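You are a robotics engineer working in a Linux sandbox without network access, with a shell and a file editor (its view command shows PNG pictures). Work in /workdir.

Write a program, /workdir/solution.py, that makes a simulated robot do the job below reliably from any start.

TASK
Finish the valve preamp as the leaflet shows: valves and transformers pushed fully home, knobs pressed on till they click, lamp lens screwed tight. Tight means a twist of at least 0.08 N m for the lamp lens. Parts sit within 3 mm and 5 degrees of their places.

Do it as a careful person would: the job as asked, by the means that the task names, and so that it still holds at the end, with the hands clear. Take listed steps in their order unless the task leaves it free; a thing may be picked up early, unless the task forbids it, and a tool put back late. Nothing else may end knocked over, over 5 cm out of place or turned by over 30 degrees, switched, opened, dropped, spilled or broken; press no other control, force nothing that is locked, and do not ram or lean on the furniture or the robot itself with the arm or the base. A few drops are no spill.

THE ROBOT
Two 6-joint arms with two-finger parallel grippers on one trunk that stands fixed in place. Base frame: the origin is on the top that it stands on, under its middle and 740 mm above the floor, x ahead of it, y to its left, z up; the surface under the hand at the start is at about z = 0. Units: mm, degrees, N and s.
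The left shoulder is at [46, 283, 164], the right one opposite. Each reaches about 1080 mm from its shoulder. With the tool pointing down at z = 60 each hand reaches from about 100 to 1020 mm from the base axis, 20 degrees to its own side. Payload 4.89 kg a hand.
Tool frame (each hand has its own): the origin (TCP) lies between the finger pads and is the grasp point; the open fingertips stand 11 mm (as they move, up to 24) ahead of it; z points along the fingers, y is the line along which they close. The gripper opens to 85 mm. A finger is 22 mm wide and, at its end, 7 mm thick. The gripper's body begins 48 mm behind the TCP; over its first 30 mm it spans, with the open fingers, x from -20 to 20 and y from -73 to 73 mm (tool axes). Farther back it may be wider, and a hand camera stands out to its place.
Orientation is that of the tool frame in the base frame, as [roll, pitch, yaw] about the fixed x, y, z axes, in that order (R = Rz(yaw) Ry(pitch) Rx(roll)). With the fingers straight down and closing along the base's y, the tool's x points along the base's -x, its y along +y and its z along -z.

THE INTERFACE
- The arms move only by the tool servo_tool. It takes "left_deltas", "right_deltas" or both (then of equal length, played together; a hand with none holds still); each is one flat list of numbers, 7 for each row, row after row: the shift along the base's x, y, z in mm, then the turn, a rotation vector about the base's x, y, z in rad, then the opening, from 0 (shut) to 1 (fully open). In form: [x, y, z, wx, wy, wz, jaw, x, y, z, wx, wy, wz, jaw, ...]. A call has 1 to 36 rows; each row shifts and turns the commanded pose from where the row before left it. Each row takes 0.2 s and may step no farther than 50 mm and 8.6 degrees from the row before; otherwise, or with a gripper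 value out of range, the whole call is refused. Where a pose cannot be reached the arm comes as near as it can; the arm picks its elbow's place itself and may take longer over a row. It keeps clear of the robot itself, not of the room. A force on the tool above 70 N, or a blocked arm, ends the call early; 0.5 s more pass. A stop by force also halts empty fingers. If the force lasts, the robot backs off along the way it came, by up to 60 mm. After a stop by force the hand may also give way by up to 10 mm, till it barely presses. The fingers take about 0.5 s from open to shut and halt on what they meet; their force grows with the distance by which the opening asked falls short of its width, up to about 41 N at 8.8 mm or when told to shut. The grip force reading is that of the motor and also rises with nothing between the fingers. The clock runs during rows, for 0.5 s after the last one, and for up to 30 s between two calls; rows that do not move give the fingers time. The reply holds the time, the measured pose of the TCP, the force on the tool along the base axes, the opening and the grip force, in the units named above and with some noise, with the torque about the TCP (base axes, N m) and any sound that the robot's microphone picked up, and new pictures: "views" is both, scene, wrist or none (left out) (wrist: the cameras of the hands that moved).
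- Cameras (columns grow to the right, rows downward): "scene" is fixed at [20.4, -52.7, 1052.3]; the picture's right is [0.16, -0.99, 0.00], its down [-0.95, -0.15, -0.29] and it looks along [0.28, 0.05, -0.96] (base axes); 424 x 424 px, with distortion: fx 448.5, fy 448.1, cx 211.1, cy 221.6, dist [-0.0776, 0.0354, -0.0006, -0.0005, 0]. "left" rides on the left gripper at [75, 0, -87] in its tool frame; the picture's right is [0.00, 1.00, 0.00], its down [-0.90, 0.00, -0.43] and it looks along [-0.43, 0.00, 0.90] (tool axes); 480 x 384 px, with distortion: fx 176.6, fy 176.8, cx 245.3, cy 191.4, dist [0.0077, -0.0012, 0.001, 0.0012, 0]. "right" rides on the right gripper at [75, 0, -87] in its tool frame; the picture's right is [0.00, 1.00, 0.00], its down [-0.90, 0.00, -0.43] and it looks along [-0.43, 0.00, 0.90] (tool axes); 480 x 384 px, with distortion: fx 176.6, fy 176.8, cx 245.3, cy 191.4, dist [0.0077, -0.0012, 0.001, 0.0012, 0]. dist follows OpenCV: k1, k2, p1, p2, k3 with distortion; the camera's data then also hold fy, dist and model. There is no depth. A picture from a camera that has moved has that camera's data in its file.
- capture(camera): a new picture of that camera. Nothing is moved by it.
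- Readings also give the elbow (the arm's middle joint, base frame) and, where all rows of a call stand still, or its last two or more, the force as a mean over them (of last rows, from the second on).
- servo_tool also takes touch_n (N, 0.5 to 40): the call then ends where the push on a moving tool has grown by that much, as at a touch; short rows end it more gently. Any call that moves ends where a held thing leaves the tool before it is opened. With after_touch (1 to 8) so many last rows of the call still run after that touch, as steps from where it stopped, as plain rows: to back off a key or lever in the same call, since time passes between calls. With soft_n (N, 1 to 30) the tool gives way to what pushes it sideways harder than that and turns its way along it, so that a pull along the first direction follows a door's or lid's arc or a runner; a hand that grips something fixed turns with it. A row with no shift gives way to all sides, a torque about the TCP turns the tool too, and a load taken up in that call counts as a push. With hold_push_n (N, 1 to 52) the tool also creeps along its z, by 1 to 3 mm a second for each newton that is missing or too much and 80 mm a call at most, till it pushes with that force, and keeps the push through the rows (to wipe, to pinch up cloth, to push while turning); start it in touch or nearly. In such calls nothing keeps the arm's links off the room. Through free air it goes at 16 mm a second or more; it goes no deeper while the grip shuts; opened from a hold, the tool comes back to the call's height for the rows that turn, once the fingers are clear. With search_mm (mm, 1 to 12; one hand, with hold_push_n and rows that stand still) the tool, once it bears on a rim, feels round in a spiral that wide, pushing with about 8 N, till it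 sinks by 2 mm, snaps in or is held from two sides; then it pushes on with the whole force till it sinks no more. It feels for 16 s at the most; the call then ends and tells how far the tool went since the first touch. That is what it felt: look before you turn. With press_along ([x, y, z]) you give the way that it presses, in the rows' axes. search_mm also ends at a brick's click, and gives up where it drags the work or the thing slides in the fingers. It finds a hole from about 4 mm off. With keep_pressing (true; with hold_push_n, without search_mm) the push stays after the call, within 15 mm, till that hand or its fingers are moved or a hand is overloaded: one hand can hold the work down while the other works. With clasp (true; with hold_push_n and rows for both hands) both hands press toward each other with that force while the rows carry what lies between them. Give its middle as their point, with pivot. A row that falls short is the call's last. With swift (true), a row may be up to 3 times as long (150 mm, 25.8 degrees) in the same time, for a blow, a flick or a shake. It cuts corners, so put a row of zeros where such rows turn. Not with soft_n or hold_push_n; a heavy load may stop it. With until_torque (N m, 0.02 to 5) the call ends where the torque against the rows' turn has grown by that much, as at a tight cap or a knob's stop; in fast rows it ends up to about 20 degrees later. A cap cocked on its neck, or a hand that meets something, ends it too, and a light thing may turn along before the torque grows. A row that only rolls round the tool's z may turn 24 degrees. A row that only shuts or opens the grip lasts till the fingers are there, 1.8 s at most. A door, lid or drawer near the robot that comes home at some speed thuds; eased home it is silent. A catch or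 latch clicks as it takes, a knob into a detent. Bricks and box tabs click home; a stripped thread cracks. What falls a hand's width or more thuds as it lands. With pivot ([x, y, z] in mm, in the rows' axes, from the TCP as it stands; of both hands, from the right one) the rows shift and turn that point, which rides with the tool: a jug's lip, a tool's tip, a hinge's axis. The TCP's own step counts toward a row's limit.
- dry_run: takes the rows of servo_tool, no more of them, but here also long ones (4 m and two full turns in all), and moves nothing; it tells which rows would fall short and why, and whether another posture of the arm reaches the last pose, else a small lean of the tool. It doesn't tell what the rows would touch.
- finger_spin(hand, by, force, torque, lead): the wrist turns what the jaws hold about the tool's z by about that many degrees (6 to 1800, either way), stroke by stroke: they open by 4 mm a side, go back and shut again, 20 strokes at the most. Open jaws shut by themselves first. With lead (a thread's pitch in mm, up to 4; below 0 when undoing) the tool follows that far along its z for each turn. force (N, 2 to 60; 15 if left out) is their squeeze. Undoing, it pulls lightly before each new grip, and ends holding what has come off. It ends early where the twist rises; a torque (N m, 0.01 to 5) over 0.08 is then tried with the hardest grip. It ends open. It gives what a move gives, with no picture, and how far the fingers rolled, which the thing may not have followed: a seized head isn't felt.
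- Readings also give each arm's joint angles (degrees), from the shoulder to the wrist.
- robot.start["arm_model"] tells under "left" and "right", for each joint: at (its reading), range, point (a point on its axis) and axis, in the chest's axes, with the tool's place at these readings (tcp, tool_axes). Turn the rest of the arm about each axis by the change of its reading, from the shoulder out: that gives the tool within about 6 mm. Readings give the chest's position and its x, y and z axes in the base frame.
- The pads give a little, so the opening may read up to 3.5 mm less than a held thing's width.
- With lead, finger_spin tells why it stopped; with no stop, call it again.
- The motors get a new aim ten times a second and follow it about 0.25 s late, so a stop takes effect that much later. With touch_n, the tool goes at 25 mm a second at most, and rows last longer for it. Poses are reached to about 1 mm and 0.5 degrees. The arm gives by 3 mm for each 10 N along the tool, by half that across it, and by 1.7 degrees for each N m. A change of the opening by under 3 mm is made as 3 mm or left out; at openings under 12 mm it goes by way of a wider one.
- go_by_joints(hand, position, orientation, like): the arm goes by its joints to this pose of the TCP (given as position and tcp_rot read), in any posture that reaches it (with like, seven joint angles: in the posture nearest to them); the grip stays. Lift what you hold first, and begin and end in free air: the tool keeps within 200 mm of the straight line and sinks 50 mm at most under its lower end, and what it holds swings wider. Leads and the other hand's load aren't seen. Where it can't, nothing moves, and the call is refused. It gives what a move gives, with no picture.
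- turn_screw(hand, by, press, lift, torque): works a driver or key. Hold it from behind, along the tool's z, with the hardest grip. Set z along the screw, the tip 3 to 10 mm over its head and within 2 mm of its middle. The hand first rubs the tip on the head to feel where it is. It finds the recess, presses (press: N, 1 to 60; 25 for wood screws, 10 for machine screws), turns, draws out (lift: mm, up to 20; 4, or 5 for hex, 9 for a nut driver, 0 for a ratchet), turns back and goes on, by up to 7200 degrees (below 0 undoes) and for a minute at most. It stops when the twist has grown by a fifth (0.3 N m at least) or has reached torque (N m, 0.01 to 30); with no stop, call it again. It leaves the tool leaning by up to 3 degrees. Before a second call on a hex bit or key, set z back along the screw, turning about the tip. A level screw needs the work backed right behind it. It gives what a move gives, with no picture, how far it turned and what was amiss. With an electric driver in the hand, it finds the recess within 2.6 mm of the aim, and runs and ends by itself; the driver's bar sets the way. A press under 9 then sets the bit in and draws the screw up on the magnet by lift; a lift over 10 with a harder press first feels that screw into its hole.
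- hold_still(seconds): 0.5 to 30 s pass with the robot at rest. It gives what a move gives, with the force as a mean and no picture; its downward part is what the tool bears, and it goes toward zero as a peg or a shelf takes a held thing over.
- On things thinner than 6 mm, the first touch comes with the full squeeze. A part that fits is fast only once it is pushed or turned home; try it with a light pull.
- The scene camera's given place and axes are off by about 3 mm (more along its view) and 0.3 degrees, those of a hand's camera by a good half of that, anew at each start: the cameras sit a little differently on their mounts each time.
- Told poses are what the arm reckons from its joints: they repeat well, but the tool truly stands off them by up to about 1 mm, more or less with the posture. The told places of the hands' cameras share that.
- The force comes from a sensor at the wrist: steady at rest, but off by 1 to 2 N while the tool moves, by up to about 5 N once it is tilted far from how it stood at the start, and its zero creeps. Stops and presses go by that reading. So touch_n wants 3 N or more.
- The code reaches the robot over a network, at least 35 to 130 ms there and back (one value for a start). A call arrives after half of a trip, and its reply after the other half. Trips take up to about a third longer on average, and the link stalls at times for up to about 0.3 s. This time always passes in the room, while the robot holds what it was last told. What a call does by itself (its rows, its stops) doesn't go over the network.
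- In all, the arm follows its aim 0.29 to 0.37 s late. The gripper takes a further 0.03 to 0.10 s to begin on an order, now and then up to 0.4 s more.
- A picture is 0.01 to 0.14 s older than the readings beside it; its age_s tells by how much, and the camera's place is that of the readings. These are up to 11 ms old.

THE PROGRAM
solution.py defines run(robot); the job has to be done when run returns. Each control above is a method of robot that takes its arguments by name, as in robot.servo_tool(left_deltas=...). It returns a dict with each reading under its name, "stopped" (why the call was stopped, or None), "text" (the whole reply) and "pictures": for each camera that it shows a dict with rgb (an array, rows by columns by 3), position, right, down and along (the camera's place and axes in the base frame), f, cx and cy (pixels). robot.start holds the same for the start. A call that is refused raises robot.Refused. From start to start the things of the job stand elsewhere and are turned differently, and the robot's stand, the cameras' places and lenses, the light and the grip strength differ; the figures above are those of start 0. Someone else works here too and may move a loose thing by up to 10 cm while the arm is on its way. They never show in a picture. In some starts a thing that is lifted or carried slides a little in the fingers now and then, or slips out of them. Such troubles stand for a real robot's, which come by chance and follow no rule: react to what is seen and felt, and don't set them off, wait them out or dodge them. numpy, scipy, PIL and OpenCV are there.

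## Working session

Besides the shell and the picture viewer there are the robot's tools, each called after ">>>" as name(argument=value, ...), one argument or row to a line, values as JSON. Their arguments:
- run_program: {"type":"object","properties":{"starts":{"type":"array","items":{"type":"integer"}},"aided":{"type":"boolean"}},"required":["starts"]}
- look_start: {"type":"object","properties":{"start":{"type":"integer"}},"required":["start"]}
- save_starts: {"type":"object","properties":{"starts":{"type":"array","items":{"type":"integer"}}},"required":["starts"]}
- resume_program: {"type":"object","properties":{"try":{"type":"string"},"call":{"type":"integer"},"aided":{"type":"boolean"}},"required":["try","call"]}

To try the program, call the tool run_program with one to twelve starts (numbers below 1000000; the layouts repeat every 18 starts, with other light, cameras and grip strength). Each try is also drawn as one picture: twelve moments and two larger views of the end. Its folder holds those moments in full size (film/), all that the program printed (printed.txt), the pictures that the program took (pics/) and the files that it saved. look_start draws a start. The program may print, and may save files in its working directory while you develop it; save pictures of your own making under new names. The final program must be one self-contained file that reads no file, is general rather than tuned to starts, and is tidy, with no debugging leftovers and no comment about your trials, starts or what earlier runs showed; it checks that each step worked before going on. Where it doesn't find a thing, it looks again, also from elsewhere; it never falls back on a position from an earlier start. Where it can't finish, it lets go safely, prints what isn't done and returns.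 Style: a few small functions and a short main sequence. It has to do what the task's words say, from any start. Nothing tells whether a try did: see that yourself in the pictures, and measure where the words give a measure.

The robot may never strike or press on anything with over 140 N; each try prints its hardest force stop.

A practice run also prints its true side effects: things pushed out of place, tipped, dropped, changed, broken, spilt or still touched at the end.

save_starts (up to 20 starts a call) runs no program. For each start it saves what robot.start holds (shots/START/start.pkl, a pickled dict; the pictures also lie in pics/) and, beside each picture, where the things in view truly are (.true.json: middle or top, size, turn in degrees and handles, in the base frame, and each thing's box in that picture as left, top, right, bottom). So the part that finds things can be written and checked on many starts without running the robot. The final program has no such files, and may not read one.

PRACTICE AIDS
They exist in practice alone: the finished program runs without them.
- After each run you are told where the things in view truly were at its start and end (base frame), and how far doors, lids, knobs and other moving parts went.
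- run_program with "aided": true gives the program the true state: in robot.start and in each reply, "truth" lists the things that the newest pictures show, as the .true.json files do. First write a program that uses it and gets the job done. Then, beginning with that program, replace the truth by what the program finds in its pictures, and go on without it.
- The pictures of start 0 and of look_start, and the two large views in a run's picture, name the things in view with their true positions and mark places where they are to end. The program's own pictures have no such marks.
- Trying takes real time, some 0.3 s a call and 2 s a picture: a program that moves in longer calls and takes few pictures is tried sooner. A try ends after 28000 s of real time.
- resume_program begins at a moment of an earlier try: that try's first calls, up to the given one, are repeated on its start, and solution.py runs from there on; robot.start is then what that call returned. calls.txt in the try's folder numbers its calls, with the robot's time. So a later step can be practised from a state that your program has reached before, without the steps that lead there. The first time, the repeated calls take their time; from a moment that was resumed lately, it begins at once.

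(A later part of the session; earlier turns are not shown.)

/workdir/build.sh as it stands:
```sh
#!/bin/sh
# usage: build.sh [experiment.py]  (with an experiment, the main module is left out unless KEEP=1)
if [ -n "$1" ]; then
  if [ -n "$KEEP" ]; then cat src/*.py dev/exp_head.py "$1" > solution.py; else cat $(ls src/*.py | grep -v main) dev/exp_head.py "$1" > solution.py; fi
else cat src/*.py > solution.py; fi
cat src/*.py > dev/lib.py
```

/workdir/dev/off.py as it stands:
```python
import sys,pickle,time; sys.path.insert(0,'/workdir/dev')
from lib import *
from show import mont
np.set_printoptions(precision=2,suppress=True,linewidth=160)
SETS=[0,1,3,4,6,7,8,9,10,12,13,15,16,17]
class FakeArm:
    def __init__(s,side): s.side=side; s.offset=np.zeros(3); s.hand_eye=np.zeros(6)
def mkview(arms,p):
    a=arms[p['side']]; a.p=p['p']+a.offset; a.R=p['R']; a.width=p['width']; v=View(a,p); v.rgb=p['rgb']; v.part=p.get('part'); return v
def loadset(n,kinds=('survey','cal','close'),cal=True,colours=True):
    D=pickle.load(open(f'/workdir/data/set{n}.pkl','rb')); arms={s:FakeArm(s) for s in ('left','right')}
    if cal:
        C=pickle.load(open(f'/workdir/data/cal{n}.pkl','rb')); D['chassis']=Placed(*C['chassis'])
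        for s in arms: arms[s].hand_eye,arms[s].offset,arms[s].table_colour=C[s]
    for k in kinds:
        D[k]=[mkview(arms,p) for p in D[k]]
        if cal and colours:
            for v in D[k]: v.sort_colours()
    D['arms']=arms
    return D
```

```bash
cd /workdir; cat src/50_bench.py src/60_plans.py
```

```text
# ---------------------------------------------------------------- the bench

RACK_HOLES = np.array([(-29, 0, 20)] + [(x, y, 20) for x in (33, 95) for y in (-60, 0, 60)], float)


def flat(x0, x1, y0, y1, z, material=None):
    return np.array([x0, y0, z], float), (x1 - x0) * X, (y1 - y0) * Y, material


def border(face):
    corner, first, second, _ = face
    return [corner, corner + first, corner + first + second, corner + second, corner]


RACK_FACES = [flat(-60, 125, -95, 95, 20, "rack"), flat(-125, -60, -95, 95, 4, "rack")]
STAND_FACE = (np.array([-97.3, -210, 2]), np.array([152.0, 0, 263]), 420 * Y, "paper")
RACK = panels(RACK_FACES + [flat(-145, -130, -95, 95, 0, "table"), flat(135, 150, -95, 95, 0, "table"),
                            flat(-125, 125, 105, 120, 0, "table"), flat(-125, 125, -120, -105, 0, "table")],
              [border(face) for face in RACK_FACES] + [hole + 11 * heading(np.arange(0, 361, 15.0)) for hole in RACK_HOLES], 20)
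STAND = panels([STAND_FACE, flat(-125, -101, -210, 210, 0, "table"), flat(-96, 0, 215, 240, 0, "table"),
                flat(-96, 0, -240, -215, 0, "table")], [border(STAND_FACE)], 24)


def every_pose(places, axes):
    return np.repeat(places, len(axes), 0), np.tile(axes, (len(places), 1, 1))


def settle_on_table(shape, position, axes, views, spread):
    """Fit the place of something that stands level; give the score of the fit and the place."""
    position, axes, colour, edge = refine(shape, position, axes, views, (spread, spread, 0, 0, 0, spread / 3))
    return colour * edge, Placed(position, np.degrees(np.arctan2(axes[1, 0], axes[0, 0])))


def find_furniture(shape, views, middle, half, yaws, count, apart):
    """The best few places, in this area, of something that stands on the table."""
    poses = every_pose(grid(np.r_[middle, 0], half, 20).reshape(-1, 3), np.array([turn(Z, yaw) for yaw in yaws]))
    fits = [settle_on_table(shape, position, axes, nearest(views, position - 60 * X, 8), 9)
            for position, axes in search(shape, *poses, views, count, apart)]
    return sorted(fits, key=lambda fit: -fit[0])


def find_rack(views):
    score, rack = find_furniture(RACK, views, (380, 0), (200, 300), range(0, 360, 15), 8, 30)[0]
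    if score < 0.2:
        raise Setback("the rack was not found")
    return rack


def find_stands(views):
    return [stand for score, stand in find_furniture(STAND, views, (650, -150), (150, 500), range(-30, 31, 10), 3, 300)[:2]
            if score > 0.25]


def sheet(face):
    """Points less than a millimetre apart on a flat face."""
    corner, first, second, _ = face
    a, b = (np.linspace(0 * side, side, int(np.linalg.norm(side[:2]) / 0.7) + 2) for side in (first, second))
    return (corner + a[:, None] + b).reshape(-1, 3).astype(np.float32)


def sheets(*faces):
    return np.concatenate([sheet(face) for face in faces])


CHASSIS_TOPS = sheets(flat(-92, 92, -149, 149, SOCKET_TOP), flat(-92, 92, -157, -148, 54), flat(-92, 92, 148, 157, 54),
                      flat(22, 88, 72, 143, 104), *[flat(x - 4, x + 4, y - 4, y + 4, 67) for x, y in POSTS.values()])
RACK_TOPS = sheets(*RACK_FACES)
STAND_TOPS = sheets(STAND_FACE, flat(54, 260, -210, 210, 265))
ROBOT_TOPS = sheets(flat(-150, 72, -32, 32, 100), flat(-48, 48, -48, 48, 40), flat(-100, -15, -25, 25, 1100),
                    flat(-25, 145, 335, 505, 190), flat(-25, 145, -505, -335, 190))


class Relief:
    """The height of everything on the bench, one cell a millimetre."""
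    CORNER, SIZE = np.array([-250, -900]), np.array([1200, 1800])

    def __init__(self, heights=None):
        self.heights = np.zeros(self.SIZE, np.float32) if heights is None else heights
        self.wider = {}

    def cells(self, points):
        return tuple(np.moveaxis(np.clip(points[..., :2] - self.CORNER + 0.5, 0, self.SIZE - 1).astype(int), -1, 0))

    def at(self, points):
        return self.heights[self.cells(points)]

    def plus(self, *clouds):
        heights = self.heights.copy()
        for points in clouds:
            np.maximum.at(heights, self.cells(points), points[:, 2].astype(np.float32))
        return Relief(heights)

    def widened(self, margin):
        if margin not in self.wider:
            disc = np.linalg.norm(grid(0, (margin, margin), 1), axis=-1) <= (margin + 0.3 if margin < 12 else np.inf)
            self.wider[margin] = Relief(cv2.dilate(self.heights, disc.astype(np.uint8)))
        return self.wider[margin]

    def headroom(self, points, margin):
        """How far the points (last axis but one) stay above everything within the margin."""
        return (points[..., 2] - self.widened(margin).at(points)).min(-1)


UPRIGHT = np.eye(3)
LYING = np.array([frame(heading(h), Z) for h in np.arange(0.0, 360, 15)])


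def fit_part(kind, position, axes, views, spread):
    """Fit a part to the views that show it best, both ways round if it lies; one that stands stays upright."""
    if abs(axes[2, 2]) > 0.95:
        starts, spread = [axes], (spread, spread, 0, 0, 0, 0)
    else:
        starts, spread = [axes] + [axes @ turn(Y, 180)] * (kind is METAL), (spread,) * 3 + (2 * spread, 2 * spread, 0)
    fits = [Part(kind, *refine(kind.fine, position, start, nearest(views, position), spread)) for start in starts]
    return max(fits, key=lambda part: part.score)


def racked_parts(views, rack):
    """The plugs that stand in the rack's holes."""
    found = []
    for hole in rack.at(RACK_HOLES):
        fits = [Part(kind, *refine(kind.fine, hole + (kind.length / 2 - kind.pins) * Z, UPRIGHT, nearest(views, hole + 30 * Z, 6),
                                   (0,) * 6, rounds=1)) for kind in (TALL, SHORT, METAL, RED, BLUE)]
        best = max(fits, key=lambda part: part.colour * part.edge)
        if best.edge > 0.33 and best.colour > 0.2:
            found.append(best)
    return found


def loose_parts(kind, views, ground, taken, middle, half, count):
    """The likeliest parts of this kind that rest on the ground in this area, best first."""
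    places = grid(np.r_[middle[:2], 0], half, 8 if kind.pins else 4)
    places[..., 2] = ground.at(places)
    evidence, weights = 0, 1e-9
    for view in views:
        weight = view.sample(view.clear, places) * view.steepness(places) ** 12
        shows = view.shows[..., np.unique(kind.rough.materials)].max(-1).astype(np.float32)
        evidence, weights = evidence + weight * view.sample(shows, places + kind.radius * Z), weights + weight
    places = places[(evidence / weights > 0.4) & (taken.widened(5).at(places) == 0)]
    poses = every_pose(places + 17 * Z, LYING) if kind.pins else every_pose(places + kind.length / 2 * Z, UPRIGHT[None])
    fits = [fit_part(kind, position, axes, views, 4) for position, axes in search(kind.rough, *poses, views, count, 25)]
    return sorted((part for part in fits if not 0.4 < abs(part.axis[2]) < 0.95), key=lambda part: -part.score)


def other_things(views, known):
    """Points on top of whatever else hides the table, carved out of the space that the known things leave."""
    floor = grid(np.array([380.0, 0, 0]), (380, 520), 2)
    seen_through = [view.clear * view.shows[..., MATERIAL_INDEX["table"]] for view in views]
    heights, rising = np.zeros(floor.shape[:2], np.float32), True
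    for level in range(12, 116, 8):
        free, looks = 0, 0
        for view, table in zip(views, seen_through):
            weight = view.steepness(floor) ** 4
            free = free + weight * view.sample(table, floor + level * Z)
            looks = looks + weight * view.sample(view.clear, floor + level * Z)
        filled = (free < 0.15 * looks) & (looks > 0.3)
        rising = filled & (rising | (level <= 36))
        heights[rising] = level + 4
    heights[known.widened(4).at(floor) > 0] = 0
    solid = cv2.morphologyEx((heights > 0).astype(np.uint8), cv2.MORPH_OPEN, cv2.getStructuringElement(cv2.MORPH_ELLIPSE, (8, 8)))
    tops = (floor + heights[..., None] * Z)[solid > 0]
    return np.concatenate([tops + corner for corner in (0 * Z, X, Y, X + Y)])


# ---------------------------------------------------------------- where a hand has room

def fits(relief, p, R, opening, margin):
    """Whether the hand, at this pose and opening, has this much to spare."""
    points = hand_points(round(opening))
    cloud = p + points @ R.T
    return relief.headroom(cloud, margin) > 1.5 and relief.headroom(cloud[points[:, 2] < -60], 5) > 4


def room(relief, p, R, opening):
    return max(itertools.takewhile(lambda margin: fits(relief, p, R, opening, margin), (1, 2, 3, 5, 8)), default=0)


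def reaches(relief, arm, p, R):
    links = arm.links(p, R)
    return links is not None and relief.headroom(links, 50) > 50


def in_free_air(relief, arm, p, R, margin=20):
    points = hand_points(round(arm.width))
    if arm.held:
        points = np.r_[points, arm.held.skin[::150]]
    return reaches(relief, arm, p, R) and relief.headroom(p + points @ R.T, margin) > 15


def route(relief, arm, p, R):
    """A way up, across and down to this pose that is clear of everything, or None."""
    level = max(arm.p[2], p[2])
    for margin, via in ((20, None), (20, (330, 0)), (20, (330, 200 * arm.sign)), (8, None), (8, (330, 0))):
        for height in np.r_[level:450:20, level - 20:60:-20]:
            stops = [(np.r_[arm.p[:2], height], arm.R), (np.r_[p[:2], height], R)]
            if not all(in_free_air(relief, arm, *stop, margin) for stop in stops):
                continue
            if via:
                middle = np.r_[via, height]
                stops.insert(1, (middle, arm.rolled(middle, -Z, (arm.roll(*stops[0]) + arm.roll(*stops[1])) / 2)))
            poses = [pose for start, end in zip(stops, stops[1:]) for pose in arm.swing(start, end)]
            if all(in_free_air(relief, arm, *pose, margin) for pose in poses):
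                return poses[:1] * 2 + poses + poses[-1:] * 2 + [(p, R)]
    return None


def aimed(arm, target, height, roll, z=-Z):
    """The pose at which the hand's camera looks at the target from this far above it."""
    p = target + height * Z
    for _ in range(4):
        R = arm.rolled(p, z, roll)
        sight = R @ CAMERA_SIGHT
        p = target + sight * height / sight[2] - R @ CAMERA_MOUNT
    return p, R


def viewpoints(relief, arm, target):
    """Poses all round from which the hand's camera sees the target from close by."""
    for roll in range(-150, 151, 30):
        for height in (170, 200, 240, 290):
            p, R = aimed(arm, target, height, roll)
            if in_free_air(relief, arm, p, R) and relief.headroom(np.linspace(target, p + R @ CAMERA_MOUNT, 40)[12:], 1) > 0:
                yield p, R
                break


@dataclass
class Grasp:
    """A pose of the open hand round a part. A direct one lets the part go on to its place without being put down."""
    p: np.ndarray
    R: np.ndarray
    opening: float
    width: float
    back: float
    cost: float
    direct: bool = False

    @property
    def before(self):
        return self.p - self.back * self.R[:, 2]

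    def room(self, relief):
        spare = room(relief, self.p, self.R, self.opening)
        return spare and min(spare, room(relief, (self.p + self.before) / 2, self.R, self.opening))


def side_frames(part):
    """Tool axes that point down at a lying part and close across it, both ways round."""
    down = unit(part.axis * part.axis[2] - Z)
    return [frame(down, sign * np.cross(part.axis, down)) for sign in (1, -1)]


def top_grasps(part, plain):
    kind = part.kind
    width = kind.width(kind.hold, kind.length)
    for yaw, pitch, aside, (slack, lift) in itertools.product(range(0, 360, 15), (0,) if plain else (0, 15, -15, 30, -30),
                                                              (0, 4, -4), ((14, 0), (7, 0), (10, 3))):
        R = frame(-Z, heading(yaw)) @ turn(Y, pitch)
        p = part.at(kind.hold + lift + 6 + 5 * abs(np.sin(np.radians(pitch)))) + R @ (aside, 0, 6 - tip_reach(width))
        cost = abs(pitch) / 8 + abs(aside) / 3 + (slack < 10) + lift
        yield Grasp(p, R, width + slack, width, kind.length - kind.hold + 20, cost, pitch == lift == 0)


def side_grasps(part, plain):
    kind = part.kind
    leans = [(0, 0)] if plain else list(itertools.product((0, 15, -15, 30, -30), (0, 12, -12, 25, -25)))
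    for (rank, height), upright, (pitch, roll), (slack, depth) in itertools.product(
            enumerate(kind.sides), side_frames(part), leans, ((14, 8), (7, 8), (7, 4))):
        width = kind.width(height - 11, height + 11)
        R = upright @ turn(Y, pitch) @ turn(X, roll)
        direct = 16 <= height <= kind.hold + 16 and width > 28 and -0.1 < R[:, 2] @ part.axis < 0.3
        cost = rank / 3 + abs(pitch) / 8 + abs(roll) / 10 + (slack < 10) + 2 * (depth < 8)
        yield Grasp(part.at(height) - (tip_reach(width) - depth) * R[:, 2], R, width + slack, width, 45, cost, direct)


def grasps(relief, part, least, plain=False):
    """The grasps at which the fingers have at least this much to spare, best first."""
    found = []
    for grasp in (top_grasps if part.standing else side_grasps)(part, plain):
        spare = grasp.room(relief)
        if spare >= least:
            found.append(replace(grasp, cost=grasp.cost + 12 / spare))
    return sorted(found, key=lambda grasp: grasp.cost)


def straddles(part):
    """Poses at which the nearly shut fingertips bear on the back of a lying part."""
    kind = part.kind
    for height, upright, roll, share in itertools.product(kind.sides, side_frames(part), (0, 12, -12, 25, -25), (0.6, 0.42)):
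        width = kind.width(height - 11, height + 11)
        R = upright @ turn(X, roll)
        p = part.at(height) - (tip_reach(share * width) + width / 2 * np.sqrt(1 - share ** 2)) * R[:, 2]
        yield Grasp(p, R, share * width, width, 25, abs(height - 0.5 * kind.length) / 10 + abs(roll) / 10 + (share < 0.5))


def drags(relief, part, plain):
    """Ways (straddle, shift) to slide a hemmed-in part to where it can be grasped, best first."""
    found = []
    holds = [hold for hold in straddles(part) if fits(relief, hold.p, hold.R, hold.opening, 2)] if not part.standing else []
    skin = part.skin[::23]
    skin[:, 2] = np.maximum(skin[:, 2], 0) + 1.5

    def rubs(shift):
        return (relief.at(skin + shift) > skin[:, 2]).sum()
    along = np.degrees(np.arctan2(part.axis[1], part.axis[0]))
    for bearing in np.r_[along + np.arange(0, 360, 45), np.arange(0, 360, 90)]:
        left = holds
        for distance in range(8, 260, 8):
            shift = distance * heading(bearing)
            left = [hold for hold in left if fits(relief, hold.p + shift, hold.R, hold.opening, 2)]
            if not left or rubs(shift) > rubs(0 * shift) + 3:
                break
            if grasps(relief, part.moved(shift * (1 - 6 / distance)), 5 if plain else 3, plain):
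                askew = abs(np.sin(np.radians(bearing - along)))
                found += [(hold.cost + distance / 20 + 2 * askew + 8 / room(relief, hold.p, hold.R, hold.opening),
                           hold, shift * min(1, 110 / distance)) for hold in left]
                break
    return [way[1:] for way in sorted(found, key=lambda way: way[0])]


def meetings(relief, giver, taker, held):
    """Poses at which the giver offers its part's top to the taker, with the hands leaning toward each other."""
    for height, x, y, bearing in itertools.product((110, 150, 200), (200, 250, 160, 320), (-30, -90, 30), (0, 20, -20)):
        across = heading(90.0 * taker.sign + bearing)
        R = frame(-Z, across) @ frame(unit(Z - held.axis), Z + held.axis).T
        p = np.array([x, y, height]) - R @ held.position
        if in_free_air(relief, giver, p, R):
            for grasp in (end_grasp(held.moved(p, R), sign * R[:, 2]) for sign in (taker.sign, -taker.sign)):
                if all(in_free_air(relief, taker, q, grasp.R) for q in (grasp.p, grasp.before)):
                    yield (p, R), grasp


def end_grasp(part, closing):
    """The grasp that takes a part along its axis, from the top."""
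    kind = part.kind
    width = kind.width(kind.hold, kind.length)
    return Grasp(part.at(kind.hold + tip_reach(width)), frame(-part.axis, closing), width + 26, width,
                 kind.length - kind.hold + 25, 0, True)


def resting(held, place, attitude):
    """The pose at which the held part, in this attitude, rests on the place."""
    R = attitude @ frame(held.axis, Y).T
    return place - R @ held.position * (1, 1, 0) - (held.skin[::45] @ R[2]).min() * Z, R


def placings(relief, arm, held, place, tilt=0, twist=0):
    """Poses, the roomiest first, at which the held part rests on the place and can be twisted this far either way."""
    found = []
    opening = held.kind.width(held.kind.hold if held.standing else 0, held.kind.length) + 9
    for yaw in range(0, 360, 15):
        poses = [resting(held, place, turn(Z, yaw + by) @ turn(Y, tilt)) for by in ((0, -twist, twist) if twist else (0,))]
        p, R = poses[0]
        if reaches(relief, arm, p, R) and reaches(relief, arm, p + 40 * Z, R) and abs(arm.roll(p, R)) + twist < 165:
            spare = min(room(relief, *pose, opening) for pose in poses)
            sideways = abs(R[:, 2] @ arm.wrist_axes(p, R[:, 2])[0])
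            if spare and sideways < 0.7:
                found.append((12 / spare + sideways + abs(arm.roll(p, R)) / 300, p, R))
    return [pose[1:] for pose in sorted(found, key=lambda pose: pose[0])]


def gripped(part, p, R):
    """The part in the frame of a tool at this pose, once the pads have centred it."""
    held = part.relative(p, R)
    return replace(held, position=held.position * (1, 0, 1), axes=frame(unit(held.axis * (1, 0, 1)), Y))


def way_out(relief, part, grasp):
    """A small shift that takes a grasped part out from under whatever it lies against."""
    skin = part.skin[::23]

    def crowding(shift):
        return (relief.widened(8).at(skin + shift) > skin[:, 2] + 20).mean() + np.linalg.norm(shift) / 1000
    shifts = [shift for shift in 12 * heading(np.arange(0.0, 360, 30)) if fits(relief, grasp.p + shift, grasp.R, grasp.width, 2)
              and (relief.at(skin + shift) < np.maximum(skin[:, 2], 0) + 3).all()]
    return min([0 * Z] + shifts, key=crowding)


def free_spots(relief):
    """Places on the table in front of the robot, the roomiest first."""
    spots = grid(np.array([220.0, -20, 0]), (120, 240), 20).reshape(-1, 3)
    clear = sum((relief.widened(margin).at(spots) == 0) * 1.0 for margin in (35, 50, 70, 95))
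    order = np.argsort(np.linalg.norm(spots - (190, -20, 0), axis=1) / 150 - clear)
    return spots[order][clear[order] > 0]
```

```bash
cd /workdir; cat src/70_world.py src/75_ways.py
```

```text
# ---------------------------------------------------------------- keeping track of the bench

DOWN = np.diag([-1.0, 1.0, -1.0])
SWEEP = [(590, 340), (590, 200), (590, 60), (425, 60), (425, 200), (425, 340), (285, 340), (285, 200), (285, 60),
         (145, 60), (145, 200), (65, 130)]      # where the camera goes, mirrored for the right arm
WORK_AREA = np.array([370.0, -20]), (350, 400)


@lru_cache(3)
def relief_of(fixed, chassis, rack, loose, fitted):
    furniture = [thing.at(tops) for thing, tops in ((chassis, CHASSIS_TOPS), (rack, RACK_TOPS)) if thing]
    return fixed.plus(*furniture, *[part.skin for part in loose], *[chassis.at(part.skin) for part in fitted])


def surroundings(stands, unknown):
    """The robot's own body, the leaflets' stands, the wall behind them, and a guess for what is still unseen."""
    relief = Relief().plus(ROBOT_TOPS, *[stand.at(STAND_TOPS) for stand in stands])
    x, y = np.indices(Relief.SIZE) + Relief.CORNER[:, None, None]
    heights = np.maximum(relief.heights, np.where(np.abs(y) > 520, max(unknown, 150), unknown).astype(np.float32))
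    heights[x > max([stand.position[0] + 105 for stand in stands], default=690)] = 1100
    return Relief(heights)


class Bench:
    """What is known about the bench, and the looking that keeps it up to date."""

    def __init__(self, robot):
        self.robot, self.arms = robot, [Arm(robot, "right"), Arm(robot, "left")]
        self.fixed = surroundings([], 230)
        self.chassis = self.rack = self.deck = None
        self.loose, self.fitted = [], []      # fitted parts are in the chassis's frame

    def relief(self, *without):
        loose = tuple(part for part in self.loose if part not in without)
        return relief_of(self.fixed, self.chassis, self.rack, loose, tuple(self.fitted))

    def partner(self, arm):
        return self.arms[1 - self.arms.index(arm)]

    def go(self, arm, p, R, then=(), relief=None):
        """Travel to a pose if there is a way to it, and on from it; tell whether there was."""
        poses = route(relief or self.relief(), arm, p, R)
        if poses is None or not arm.can_follow(poses + list(then)):
            return False
        arm.follow(poses)
        return True

    def park(self, arm):
        """Out of the other arm's way. Farther out, the right shoulder would swing low over the things on its side."""
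        p = np.r_[(arm.base + 400 * heading(45.0 if arm.side == "left" else -8.0))[:2], 300]
        if np.linalg.norm(arm.p - p) > 10 and not self.go(arm, p, arm.rolled(p, -Z, 0)):
            raise Setback(f"the {arm.side} arm has no way to its rest")

    def park_both(self):
        for arm in sorted(self.arms, key=lambda arm: -arm.sign * arm.p[1])[::-1]:
            self.park(arm)

    def picture(self, arm):
        view = View(arm, self.robot.capture(camera=arm.side)["pictures"][arm.side])
        view.hide_hand(self.partner(arm))
        if arm.table_colour is not None:
            view.sort_colours()
        return view

    def look(self, arm, target, count=3):
        """Pictures of a place from several sides."""
        self.park(self.partner(arm))
        if arm.opening < FULL_OPENING:
            arm.shift(Z * next(rise for rise in range(0, 400, 20) if fits(self.relief(), arm.p + rise * Z, arm.R, FULL_OPENING, 8)))
            arm.grip(FULL_OPENING)
        poses, views = list(viewpoints(self.relief(), arm, target)), []

        def merit(pose):
            novelty = sum(min(angle(pose[1] @ CAMERA_SIGHT, view.axes[2]), 45) ** 0.5 for view in views)
            return novelty - pose[0][2] / 150 - abs(arm.roll(*pose) - arm.roll(arm.p, arm.R)) / 500
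        while poses and len(views) < count:
            poses.sort(key=merit)
            if self.go(arm, *poses.pop()):
                views.append(self.picture(arm))
        return views

    def sweep(self):
        """Pictures of the whole bench from above."""
        views = []
        for arm in self.arms:
            self.park(self.partner(arm))
            for x, y in SWEEP:
                camera = np.array([x, y * arm.sign, 377.0])
                R = turn(Z, 130 * -arm.sign) @ DOWN if x > 500 else DOWN
                if self.go(arm, camera - R @ CAMERA_MOUNT, R):
                    if arm.opening < FULL_OPENING:
                        arm.grip(FULL_OPENING)
                    views.append(self.picture(arm))
        return views

    def calibrate_hand(self, arm):
        """Learn how this hand's camera sits; give the chassis's place as this arm reckons it."""
        self.park(self.partner(arm))
        sights = [(0, -135, -Z), (50, -45, -Z), (-50, 45, -Z), (0, 135, -Z),
                  (-30, 0, unit(0.45 * X - Z)), (30, 0, unit(-0.45 * arm.sign * Y - Z))]
        poses = [aimed(arm, self.chassis.at((20, y, DECK_TOP)), 200, roll, z) for y, roll, z in sights]
        views = [self.picture(arm) for pose in poses if self.go(arm, *pose)]
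        arm.hand_eye, chassis = calibrate(views, self.chassis)
        return views, chassis

    def get_bearings(self):
        """Find the chassis and the furniture, calibrate both cameras on the sockets, and take stock."""
        for arm in self.arms:
            if not in_free_air(self.relief(), arm, arm.p, arm.R):
                above = np.r_[arm.p[:2], max(arm.p[2], 320)]
                arm.follow([(above, arm.R), (np.minimum(above, (560, np.inf, np.inf)), arm.R)])
        views = self.sweep()
        for arm in self.arms:
            arm.table_colour = table_colour([view for view in views if view.arm is arm])
        for view in views:
            view.sort_colours()
        score, chassis = find_deck(views, Placed(350 * X, 0), bare_deck(), 400)
        if score < 0.35:
            raise Setback("the chassis was not found")
        self.chassis, self.fixed = chassis, surroundings(find_stands(views), 120)
        (_, left), (close, self.chassis) = (self.calibrate_hand(arm) for arm in self.arms[::-1])
        self.arms[1].shift_reckoning(self.chassis.position - left.position)
        self.deck = fine_detail(close, grid(self.chassis.at(DECK_TOP * Z), DECK_HALF, 1, self.chassis.axes), 1)
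        for view in views:
            view.place(view.arm.hand_eye)
        self.take_stock(views)

    def take_stock(self, views):
        """Find the furniture, the parts that are still loose, and whatever else is in the way."""
        self.rack = find_rack(views)
        around = surroundings(find_stands(views), 0)
        ground = relief_of(around, self.chassis, self.rack, (), tuple(self.fitted))
        taken = relief_of(Relief((around.heights > 0).astype(np.float32)), self.chassis, None, (), ())
        self.loose = racked_parts(views, self.rack)
        taken = taken.plus(*[part.skin for part in self.loose])
        for kind in KIT:
            for part in loose_parts(kind, views, ground, taken, *WORK_AREA, 2 * self.missing(kind) + 3) if self.missing(kind) > 0 else ():
                if self.missing(kind) > 0 and part.seen and not taken.widened(3).at(part.position):
                    self.loose.append(part)
                    taken = taken.plus(part.skin)
        self.fixed = around.plus(other_things(views, ground.plus(*[part.skin for part in self.loose])))

    def missing(self, kind):
        return KIT[kind] - sum(part.kind is kind for part in self.loose + self.fitted)

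    def survey(self):
        views = self.sweep()
        self.find_chassis(views)
        self.take_stock(views)

    def find_chassis(self, views):
        """Bring the chassis's place up to date from these pictures; tell how far it has moved."""
        for view, part in itertools.product(views, self.fitted):
            view.hide(self.chassis.at(part.skin[::50]))
        score, chassis = match_deck(views, self.chassis, self.deck, 1, 6, np.arange(-2.05, 2.1, 0.1))
        if score < 0.4:
            score, chassis = find_deck(views, self.chassis, self.deck, 130)
        if score < 0.35:
            raise Setback("the chassis was not found")
        moved = np.abs(chassis.at(SOCKET_POINTS) - self.chassis.at(SOCKET_POINTS)).max()
        self.chassis = chassis
        return moved

    def inspect(self, arm, part):
        """Look closely at a loose part and its neighbours, and note how they lie."""
        views = self.look(arm, part.position) or self.look(self.partner(arm), part.position)
        self.loose.remove(part)
        if not views:
            raise Setback(f"there is no view of the {part.kind.name}")
        if np.linalg.norm(part.position - self.rack.position) < 200:
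            score, rack = settle_on_table(RACK, self.rack.position, self.rack.axes, views, 2)
            self.rack = rack if score > 0.15 else self.rack
        for k, other in enumerate(self.loose):
            if np.linalg.norm(other.position - part.position) < 110 and not other.inspected:
                fit = fit_part(other.kind, other.position, other.axes, views, 2)
                self.loose[k] = fit if fit.seen else other
        taken = relief_of(self.fixed, self.chassis, None, tuple(self.loose), ())
        for half in (72, 144):
            best = max([fit_part(part.kind, part.position, part.axes, views, 2.5)]
                       + loose_parts(part.kind, views, self.relief(), taken, part.position, (half, half), 3), key=lambda fit: fit.score)
            if best.seen:
                self.loose.append(replace(best, inspected=np.linalg.norm(best.position - part.position) < 40))
                return
        raise Setback(f"the {part.kind.name} is not where it was")


# ---------------------------------------------------------------- choosing what to do

TWIST = 25      # a plug's pins meet their holes every 45 degrees, so it is twisted this far either way


@dataclass
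class Way:
    """One handling of a part. Without a finisher, it is only carried, or slid by the shift, to where there is room."""
    arm: Arm
    part: Part
    grasp: Grasp
    finisher: Arm = None
    shift: np.ndarray = None


def seated(kind, seat):
    """A part that is home, in the chassis's frame."""
    return Part(kind, np.r_[(SOCKETS | POSTS)[seat], kind.home + kind.length / 2], UPRIGHT)


def can_reach(relief, arm, grasp):
    poses = all(reaches(relief, arm, p, grasp.R) for p in (grasp.p, grasp.before)) and route(relief, arm, grasp.before, grasp.R)
    return bool(poses) and arm.can_follow(poses + [(grasp.p, grasp.R)])


def finishers(bench, kind, seat):
    """The arms that can bring such a part home, with reach to spare if any can."""
    home = seated(kind, seat).moved(bench.chassis.position, bench.chassis.axes)
    relief, grasp = bench.relief(), end_grasp(home, Y)
    for height in (170, 80):
        arms = [arm for arm in bench.arms if any(can_reach(relief, arm, replace(grasp, p=p, R=R, back=height))
                                                 for p, R in placings(relief, arm, gripped(home, grasp.p, grasp.R), home.at(0), 0, TWIST))]
        if arms:
            return arms
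    raise Setback(f"no hand reaches {seat}")


def direct_ways(bench, part, arms, least):
    """Ways to take a part straight to its seat. One that lies is passed from hand to hand to set it upright."""
    relief = bench.relief(part)
    if not part.kind.pins and np.ptp(relief.at(part.skin)) > 1:      # it may stand askew
        return
    for grasp, finisher in itertools.product(grasps(relief, part, least), arms):
        arm = finisher if part.standing else bench.partner(finisher)
        if grasp.direct and can_reach(relief, arm, grasp) \
                and (part.standing or any(meetings(relief, arm, finisher, gripped(part, grasp.p, grasp.R)))):
            yield Way(arm, part, grasp, finisher)


def clearing_ways(bench, part, least):
    """Ways to get a part out of a tight place."""
    relief = bench.relief(part)
    for grasp, arm in itertools.product(grasps(relief, part, least), bench.arms):
        if can_reach(relief, arm, grasp):
            yield Way(arm, part, grasp)
    for plain in (True, False):
        for (hold, shift), arm in itertools.product(drags(relief, part, plain), bench.arms):
            if reaches(relief, arm, hold.p + shift, hold.R) and can_reach(relief, arm, hold):
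                yield Way(arm, part, hold, shift=shift)


def blockers(bench, part):
    """The neighbours without which this part could be got at."""
    for other in bench.loose:
        if other is not part and np.linalg.norm(other.position - part.position) < 120:
            relief = bench.relief(part, other)
            if grasps(relief, part, 3) or drags(relief, part, True) or drags(relief, part, False):
                yield other


def ways(bench, kind, arms):
    """All ways to get on with a part of this kind, the safest first."""
    parts = sorted((part for part in bench.loose if part.kind is kind), key=lambda part: not part.inspected)
    for least in (3, 2, 1):
        for part in parts:
            yield from direct_ways(bench, part, arms, least)
        for part in parts:
            yield from clearing_ways(bench, part, least)
        for part in parts:
            for other in blockers(bench, part):
                yield from clearing_ways(bench, other, least)
```

```bash
cd /workdir; cat src/80_work.py src/90_main.py; cat dev/log.py dev/t_plan.py dev/exp_head.py dev/sub.py
```

```text
# ---------------------------------------------------------------- handling the parts

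def close_in(bench, way):
    """Bring the open hand to just short of a part and see that it is still there; give how far off it is."""
    arm, part, grasp = way.arm, way.part, way.grasp
    bench.park(bench.partner(arm))
    arm.grip(grasp.opening)
    if not bench.go(arm, grasp.before, grasp.R):
        raise Setback(f"there is no way to the {part.kind.name}")
    arm.settle(grasp.before, grasp.R)
    spread = (2, 2, 0, 0, 0, 0) if part.standing else (2, 0, 2, 0, 3, 0)
    fit = Part(part.kind, *refine(part.kind.fine, part.position, part.axes, [bench.picture(arm)], spread))
    if fit.colour < 0.1 or np.linalg.norm(fit.position - part.position) > 5:
        part.inspected = False
        raise Setback(f"the {part.kind.name} has moved")
    return fit.position - part.position


def take(arm, part, grasp):
    """Go from just short of a part to round it, and shut the fingers on it."""
    blocked = arm.feel(grasp.p, grasp.R, 6) and np.linalg.norm(arm.p - grasp.p) > 3
    if not blocked:
        arm.grip(0)
    if blocked or not -4.5 < arm.width - grasp.width < 2.5:
        arm.grip(grasp.opening)
        arm.follow([(grasp.before, grasp.R)], 15)
        raise Setback(f"the {arm.side} hand did not get the {part.kind.name}")
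    arm.held = gripped(part, arm.p, arm.R)


def pick_up(bench, way):
    arm, part, grasp = way.arm, way.part, way.grasp
    close_in(bench, way)
    part.inspected = False
    take(arm, part, grasp)
    bench.loose.remove(part)
    aside = arm.p + way_out(bench.relief(), part, grasp) + Z
    arm.follow([(aside, arm.R), (aside + 40 * Z, arm.R)], 8)


def slide(bench, way):
    """Press the fingertips on the back of a lying part and draw it along the table."""
    arm, part, hold = way.arm, way.part, way.grasp
    close_in(bench, way)
    part.inspected = False
    if not arm.feel(hold.p + 6 * hold.R[:, 2], hold.R, 3) or np.linalg.norm(arm.p - hold.p) > 6:
        arm.shift(50 * Z)
        raise Setback(f"the fingers missed the {part.kind.name}")
    start = arm.p
    arm.servo(arm.still(2) + arm.rows([(start + way.shift, arm.R)], 4.3, 5), hold_push_n=6, press_along=[0, 0, -1])
    part.position = part.position + 0.9 * (arm.p - start) * (1, 1, 0)
    bench.loose[bench.loose.index(part)] = replace(part)
    arm.shift(50 * Z, 8)


def bring_over(bench, arm, places, tilts=(0,), twist=0):
    """Carry the held part to just above the first of these places that will do; give the pose at which it rests there."""
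    bench.park(bench.partner(arm))
    for tilt, place in itertools.product(tilts, places):
        for p, R in placings(bench.relief(), arm, arm.held, place, tilt, twist)[:4]:
            if bench.go(arm, p + 35 * Z, R, [(p, R)]):
                return p, R
    raise Setback(f"the {arm.side} arm can't bring the {arm.held.kind.name} to its place")


def let_go(arm):
    part, arm.held = arm.held.moved(arm.p, arm.R), None
    arm.grip(arm.width + 10)
    return replace(part, inspected=False)


def put_down(bench, arm):
    """Set the held part on a free spot of the table: a knob or the lens upright, a plug as nearly level as it can be."""
    tilts = (90, -90, 75, -75, 60, -60, 105, -105, 120, -120) if arm.held.kind.pins else (0,)
    p, R = bring_over(bench, arm, free_spots(bench.relief())[:40:4], tilts)
    arm.feel(p - 10 * Z, R, 4, step=2.5)
    bench.loose.append(let_go(arm))


def hand_over(bench, giver, taker):
    """Pass a part that is held from the side to the other hand, which takes it from the top."""
    for pose, grasp in itertools.islice(meetings(bench.relief(), giver, taker, giver.held), 0, 40, 5):
        taker.grip(grasp.opening)
        if bench.go(giver, *pose) and bench.go(taker, grasp.before - 50 * grasp.R[:, 2], grasp.R, [(grasp.p, grasp.R)]):
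            break
    else:
        raise Setback("the hands can't meet")
    part = giver.held.moved(giver.p, giver.R)
    grasp = end_grasp(part, grasp.R[:, 1])
    taker.settle(grasp.before, grasp.R)
    take(taker, part, grasp)
    let_go(giver)
    giver.shift(-80 * giver.R[:, 2])


def fetch(bench, kind, seat):
    """Get a part of this kind into a hand that can take it to the seat, making room first if need be."""
    bench.park_both()
    arms = finishers(bench, kind, seat)
    for _ in range(14):
        way = next(ways(bench, kind, arms), None)
        if way is None:
            break
        if not way.part.inspected:
            bench.inspect(way.arm, way.part)
            continue
        if way.finisher:
            pick_up(bench, way)
            if way.finisher is not way.arm:
                hand_over(bench, way.arm, way.finisher)
            return way.finisher
        if way.shift is None:
            pick_up(bench, way)
            put_down(bench, way.arm)
        else:
            slide(bench, way)
        bench.park_both()
    raise Setback(f"there is no way to get at a {kind.name}")


# ---------------------------------------------------------------- fitting the parts

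def press(arm, force, rows=None, **options):
    return arm.servo(rows or arm.still(12), hold_push_n=force, press_along=[0, 0, -1], **options)


def click_home(arm):
    """Push the held part home; tell whether it clicked, or else whether it withstands a light pull."""
    return "snap" in press(arm, 36)["text"] or arm.feel(arm.p + 6 * Z, arm.R, 8, step=1)


def plug_in(bench, arm, p, R):
    """Set the spigot into the socket, twist until the pins drop in, and push."""
    foot, start = p + R @ arm.held.at(0), turn(Z, -TWIST) @ R
    lever = start @ arm.held.at(0)
    twisting = arm.still(2) + arm.rows([(arm.p, turn(Z, 2 * TWIST + 4) @ arm.R)], 1, 2)
    for aside in ((0, 0), (3.5, 0), (-3.5, 0), (0, 3.5), (0, -3.5), (7, 0), (-7, 0)):
        p = foot - lever + start @ (*aside, 0)
        arm.follow([(np.r_[arm.p[:2], p[2] + 28], arm.R), (p + 28 * Z, start)], 8)
        arm.settle(p + 26 * Z, start)
        arm.feel(p + 4 * Z, start, 4, step=1.5)
        if press(arm, 5, twisting, until_torque=0.12, pivot=lever.tolist())["stopped"] and click_home(arm):
            return let_go(arm)
    raise Setback(f"the {arm.held.kind.name} did not go into its socket")


def set_on_post(arm, p, R, height):
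    """Lower a knob or the lens to less than this height above home, feeling round for the post if need be."""
    arm.settle(p + 20 * Z, R)
    arm.feel(p, R, 4, step=1.5)
    if arm.p[2] > p[2] + height:
        press(arm, 8, search_mm=5)
    if arm.p[2] > p[2] + height:
        raise Setback(f"the {arm.held.kind.name} did not find its post")


def press_on(bench, arm, p, R):
    set_on_post(arm, p, R, 8)
    if not click_home(arm):
        raise Setback("the knob did not click")
    let_go(arm)


def free_turn(relief, arm, p, R, opening):
    """How far the open hand can roll back and forth from this pose."""
    def clear(degrees):
        rolled = R @ turn(Z, degrees)
        return fits(relief, p, rolled, opening, 2) and reaches(relief, arm, p, rolled)
    return [max(itertools.takewhile(clear, range(0, 65 * sign, 5 * sign)), key=abs, default=0) for sign in (-1, 1)]


def screw_in(bench, arm, p, R):
    """Turn the lens down its thread, in strokes that keep the fingers clear of its neighbours, until it is tight."""
    back, forth = free_turn(bench.relief(), arm, p, R, arm.width + 11)
    start = R @ turn(Z, back)
    set_on_post(arm, p + (R - start) @ arm.held.position, start, 7)
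    lens, arm.held = arm.held, None
    for _ in range(2000 // (forth - back)):
        reply = arm.note(arm.robot.finger_spin(hand=arm.side, by=forth - back, force=20, torque=0.13, lead=1.0))
        arm.opening = arm.width
        if "rose to the torque" in reply["text"]:
            return
        arm.follow([(arm.p + (arm.R - start) @ lens.position, start)])
    raise Setback("the lens does not get tight")


def fit_home(bench, arm, seat):
    """Bring the held part over its seat, push or screw it home, and see that it sits."""
    part = seated(arm.held.kind, seat)
    for _ in range(3):
        p, R = bring_over(bench, arm, [bench.chassis.at(part.at(0))], twist=TWIST)
        before = bench.chassis.at(part.position)
        bench.find_chassis([bench.picture(arm)])
        moved = bench.chassis.at(part.position) - before
        if np.linalg.norm(moved) < 3:
            break
    {KNOB: press_on, LENS: screw_in}.get(part.kind, plug_in)(bench, arm, p + moved, R)
    bench.fitted.append(part)
    bench.look(arm, bench.chassis.at(part.at(part.kind.length)), 2)


def recover(bench):
    """Empty the hands safely, and look for whatever has been lost."""
    for arm in bench.arms:
        with suppress(Setback):
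            if arm.held:
                put_down(bench, arm)
    if any(bench.missing(kind) for kind in KIT):
        bench.survey()


# ---------------------------------------------------------------- the job

LEAFLET = [(TALL, "RECTIFIER"), (SHORT, "DRIVER"), (SHORT, "OUTPUT"), (METAL, "GAIN A"), (METAL, "GAIN B"),
           (RED, "MIC IN"), (BLUE, "LINE OUT"), (KNOB, "first shaft"), (KNOB, "second shaft"), (KNOB, "third shaft"),
           (LENS, "POWER")]


def persist(bench, step, tries=6):
    """Do a step; after a setback, put things in order and try again."""
    for attempt in range(tries):
        try:
            if attempt and bench.rack:
                recover(bench)
            return step()
        except (Setback, bench.robot.Refused) as why:
            print(f"Setback: {why}")
    raise Setback("too many setbacks")


def run(robot):
    bench, done = Bench(robot), 0
    try:
        persist(bench, bench.get_bearings, 2)
        for kind, seat in LEAFLET:
            persist(bench, lambda: fit_home(bench, fetch(bench, kind, seat), seat))
            done += 1
    except Setback:
        print("Not done:", ", ".join(f"{kind.name} ({seat})" for kind, seat in LEAFLET[done:]))
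    for arm in bench.arms:
        with suppress(Setback, robot.Refused):
            if arm.held:
                put_down(bench, arm)
            bench.park(arm)
import time, gzip, traceback
LOG=open('log.txt','w'); T0=time.time(); NOW={'t':0,'n':0,'truth':[],'pics':[]}
def L(*a): print('%4d %4d'%(NOW['n'],NOW['t']),*a,file=LOG,flush=True)
def v(x,d=1): return '('+' '.join(f'{a:.{d}f}' for a in np.ravel(x))+')'
def tru(part):
    c=[t for t in NOW['truth'] if t.get('centre') and t['name'].split()[-1] in ('valve','module','knob','lens')]
    if not c: return ''
    t=min(c,key=lambda t:np.linalg.norm(part.position-t['centre'])); return f"err{v(part.position-t['centre'])} tilt{t.get('tilt')}"
class Spy:
    def __init__(s,r): s.r=r; s.start=r.start; s.Refused=r.Refused
    def __getattr__(s,k):
        def f(**kw):
            r=getattr(s.r,k)(**kw); NOW['n']+=1; NOW['t']=r.get('time_s',NOW['t'])
            if k=='capture': NOW['truth']=r.get('truth',[])
            extra=[l for l in r['text'].split('\n') if not l.startswith(('left','right','chest','time_s'))]
            if k=='dry_run':
                if 'every row is in reach' not in r['text']: L('  dry',list(kw)[0][0],r['text'][:110].replace('\n',' '))
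            elif k!='capture' and (extra or 'hold_push_n' in kw):
                sd=kw.get('hand') or list(kw)[0].split('_')[0]
                L('  ',sd[0],v(r[sd+'_position']),'F',v(r[sd+'_contact_force']),'w',r[sd+'_width'],' / '.join(extra).replace("; the commanded pose now lies on the row's line, as far along as the tool got",'').replace('the force on the tool changed by as much as was asked','touch')[:230])
            return r
        return f
def wrap(owner,name,pre=None,post=None):
    f=owner[name] if isinstance(owner,dict) else getattr(owner,name)
    def g(*a,**k):
        if pre: pre(*a,**k)
        r=f(*a,**k)
        if post: post(r,*a,**k)
        return r
    owner.__setitem__(name,g) if isinstance(owner,dict) else setattr(owner,name,g)
G=globals()
def state(b):
    P=lambda p:(p.kind.name,p.position,p.axes,p.colour,p.edge)
    return dict(chassis=(b.chassis.position,b.chassis.yaw),rack=(b.rack.position,b.rack.yaw),fixed=b.fixed.heights.astype(np.float16),deck=b.deck,
        loose=[P(p) for p in b.loose],fitted=[P(p) for p in b.fitted],arms={a.side:(a.hand_eye,a.offset,a.table_colour) for a in b.arms})
def p_(p): return f"{p.kind.name[:5]}{v(p.position,0)} ax{v(p.axis,2)} c{p.colour:.2f} e{p.edge:.2f}"
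def stock(r,b,views):
    L('stock chassis',v(b.chassis.position),round(b.chassis.yaw,2),'rack',v(b.rack.position),'off',v(b.arms[1].offset),len(b.loose),'; '.join(p.kind.name[:3]+v(p.position,0) for p in b.loose))
    pickle.dump(state(b),gzip.open('state.pkl.gz','wb'))
wrap(Bench,'take_stock',post=stock)
wrap(Bench,'inspect',post=lambda r,b,a,p:L('inspect',a.side[0],p_(b.loose[-1]),'moved',v(b.loose[-1].position-p.position),tru(b.loose[-1])))
_vi=View.__init__
def vi(s,arm,pic):
    _vi(s,arm,pic)
    if arm.table_colour is not None and SAVE:
        s.n=NOW['n']; o=BENCH[0].partner(arm)
        pickle.dump(dict(pic,rgb=cv2.imencode('.png',pic['rgb'])[1],p=arm.p-arm.offset,R=arm.R,width=arm.width,side=arm.side,other=(o.p,o.R,o.width),truth=NOW['truth'],
            held=[h and (h.kind.name,h.position,h.axes) for h in (arm.held,o.held)],fitted=len(BENCH[0].fitted)),open(f"v{NOW['n']:04d}.pkl",'wb'))
View.__init__=vi; BENCH=[]; SAVE=True
wrap(Bench,'__init__',post=lambda r,b,robot:BENCH.append(b))
def way_(b,w):
    g=w.grasp; L('WAY',w.arm.side[0],p_(w.part),f"room{g.room(b.relief(w.part))} lean{angle(g.R[:,2],-Z):.0f} at{(g.p-w.part.at(0))@w.part.axis:.0f} open{g.opening:.0f}",'fin '+w.finisher.side[0] if w.finisher else 'carry' if w.shift is None else 'slide'+v(w.shift,0))
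wrap(G,'close_in',pre=way_,post=lambda r,b,w:L(' last look',v(r),'c%.2f e%.2f'%NOW['fit'][2:],tru(w.part)))
wrap(G,'refine',post=lambda r,*a,**k:NOW.update(fit=r))
wrap(G,'take',post=lambda r,a,p,g:L(' take',a.side[0],'w',a.width,'of',round(g.width,1),'miss',v(a.p-g.p),'F',v(a.force),'held',v(a.held.position),v(a.held.axis,2)))
wrap(G,'press',post=lambda r,a,f,*x,**k:L(' pressed',f,'foot',v(a.held.moved(a.p,a.R).at(0))))
wrap(G,'plug_in',pre=lambda b,a,p,R:L(' plug',a.side[0],'roll %d'%a.roll(p,R),tru(a.held.moved(a.p,a.R))))
wrap(G,'set_on_post',pre=lambda a,p,R,h:L(' post',a.side[0],'home',v(p),tru(a.held.moved(a.p,a.R))))
wrap(G,'put_down',post=lambda r,b,a:L(' put down',p_(b.loose[-1])))
wrap(G,'match_deck',post=lambda r,*a:NOW.update(deck=r[0]))
wrap(Bench,'find_chassis',post=lambda r,b,views:L(' chassis',len(views),'score %.2f'%NOW['deck'],v(b.chassis.position),round(b.chassis.yaw,2),'moved %.1f'%r))
wrap(G,'fit_home',post=lambda r,b,a,s:L(' HOME',tru(b.fitted[-1].moved(b.chassis.position,b.chassis.axes))))
wrap(G,'fetch',pre=lambda b,k,s:L('=====',k.name,s,'real %d'%(time.time()-T0)))
wrap(G,'recover',pre=lambda b:L('RECOVER'))
_si=Setback.__init__
def si(s,m): _si(s,m); L('!!! SETBACK',m)
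Setback.__init__=si
_run=run
def run(robot):
    try: _run(Spy(robot))
    except Exception: L(traceback.format_exc()); raise
    L('end real %d'%(time.time()-T0))
from off import *
import gzip, lib
class Rb: start=pickle.load(open('/workdir/shots/0/start.pkl','rb'))
KINDS={k.name:k for k in KIT}
Arm.can_follow=lambda s,poses: True
def follow(s,poses,step=0): s.p,s.R=poses[-1]
Arm.follow=follow; Arm.settle=lambda s,p,R:None
def load(n):
    S=pickle.load(gzip.open(f'/workdir/data/state{n}.pkl.gz','rb')); b=Bench(Rb())
    h=S['fixed'].astype(np.float32); h[:330,800:1000]=0; b.fixed=Relief(h).plus(ROBOT_TOPS)
    b.chassis=Placed(*S['chassis']); b.rack=Placed(*S['rack']); b.loose=[Part(KINDS[k],p,a,c,e) for k,p,a,c,e in S['loose']]
    return b
def tell(w,b):
    g=w.grasp; rel=b.relief(w.part)
    return f"{w.part.kind.name[:3]}@{w.part.position[0]:.0f},{w.part.position[1]:.0f} {w.arm.side[0]} room{g.room(rel)} lean{angle(g.R[:,2],-Z):.0f}"+(f" slide{w.shift[:2].round()}" if w.shift is not None else '')
if __name__=='__main__':
  for n in map(int,sys.argv[1:]):
    b=load(n); out=[]; t=time.time(); worst=0
    for kind,seat in LEAFLET:
        for k in range(8):
            for a in b.arms: a.held=None; a.width=85; b.park(a)
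            t1=time.time(); fin=finishers(b,kind,seat); w=next(ways(b,kind,fin),None); worst=max(worst,time.time()-t1)
            if w is None: out.append(f'NO WAY {kind.name} {[a.side for a in fin]}'); b.loose.remove(next(p for p in b.loose if p.kind is kind)); break
            s=tell(w,b); b.loose.remove(w.part); a=w.arm; a.p,a.R=w.grasp.p+40*Z,w.grasp.R; a.width=w.grasp.width
            if w.shift is not None: out.append(s); b.loose.append(w.part.moved(.9*w.shift)); continue
            a.held=gripped(w.part,w.grasp.p,w.grasp.R); wo=way_out(b.relief(),w.part,w.grasp)
            if w.finisher is None:
                p,R=bring_over(b,a,free_spots(b.relief())[:40:4],(90,-90) if w.part.kind.pins else (0,))
                b.loose.append(a.held.moved(p,R)); out.append(s+f' carry{p[:2].round()}'+(f' out{wo[:2].round()}' if wo.any() else '')); continue
            f=w.finisher
            if f is not a:
                g=next((g for pose,g in meetings(b.relief(),a,f,a.held) if can_reach(b.relief(),f,g) and b.go(a,*pose)),None)
                if g is None: out.append('NO MEETING'); break
                f.held=gripped(a.held.moved(a.p,a.R),g.p,g.R); f.p,f.R,f.width=g.p,g.R,g.width; a.held=None; a.p=a.p-80*a.R[:,2]
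            try:
                p,R=bring_over(b,f,[b.chassis.at(seated(kind,seat).at(0))],twist=TWIST); r=min(room(b.relief(),p,turn(Z,d)@R,f.width+10) for d in (-25,0,25))
                if r<5: out.append(f'{seat} room{r}')
                if kind in (TALL,RED):
                    q,S=bring_over(b,f,free_spots(b.relief())[:40:4],(90,-90,75,-75,60,-60)); out.append(f'lay{angle(S[:,2],-Z):.0f}')
                if kind is LENS: out.append(f'turn{free_turn(b.relief(),f,p,R,f.width+11)}')
            except Setback as e: out.append(str(e))
            if w.grasp.cost>3.5 or wo.any(): out.append(s+(f' out{wo[:2].round()}' if wo.any() else ''))
            if f.side=='left': out.append('L:'+seat)
            break
        else: out.append('LOOP')
        b.fitted.append(seated(kind,seat))
    print(n,f'{time.time()-t:.0f}s/{worst:.0f}',' | '.join(out),flush=True)
import pickle
np.set_printoptions(precision=2, suppress=True)
DOWN = np.diag([-1.0, 1.0, -1.0])
def st(a, r=None, tag=''):
    extra = [l for l in r['text'].split('\n') if not l.startswith(('left', 'right', 'chest', 'time_s'))] if r else ''
    print(tag, a.p, 'F', a.force, 'w', a.width, extra)
def truth(robot, *names):
    r = robot.capture(camera='scene')
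    return [t for t in r.get('truth', []) if any(n in t['name'] for n in names)]
def goto(a, p, R, h=None):
    p = np.array(p, float); h = max(a.p[2], p[2], h or 0)
    up = lambda q: np.r_[q[:2], h]
    a.follow(a.swing((up(a.p), a.R), (up(p), R)) + [(p, R)])
def park0(a):
    p = np.r_[(a.base + 430 * heading(a.sign * 55.0))[:2], 380]
    goto(a, p, a.rolled(p, -Z, 0))
def snap(a, name=None):
    r = a.robot.capture(camera=a.side)
    pic = dict(r['pictures'][a.side], p=a.p, R=a.R, width=a.width, side=a.side)
    if name: pickle.dump(pic, open(name + '.pkl', 'wb'))
    return pic, r.get('truth', [])
def sub(f,a,b):
    import glob
    f,=glob.glob(f'/workdir/src/{f}*.py'); s=open(f).read(); assert s.count(a)==1,(f,a,s.count(a)); open(f,'w').write(s.replace(a,b))
def cut(f,a,b,new):
    import glob
    f,=glob.glob(f'/workdir/src/{f}*.py'); s=open(f).read(); i=s.index(a); j=s.index(b,i) if b else len(s); open(f,'w').write(s[:i]+new+s[j:])
```

```bash
cd /workdir; KEEP=1 ./build.sh dev/log.py; cd dev; (OMP_NUM_THREADS=1 nohup python t_plan.py 11 12 13 14 15 16 17 > /tmp/plan.txt 2>&1 &) ; ls ../runs | tail -3; df -h /workdir | tail -1
```

```text
018_start1
018_start7
019_start0
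/dev/vda        252G  3.5G   78G   5% /
```

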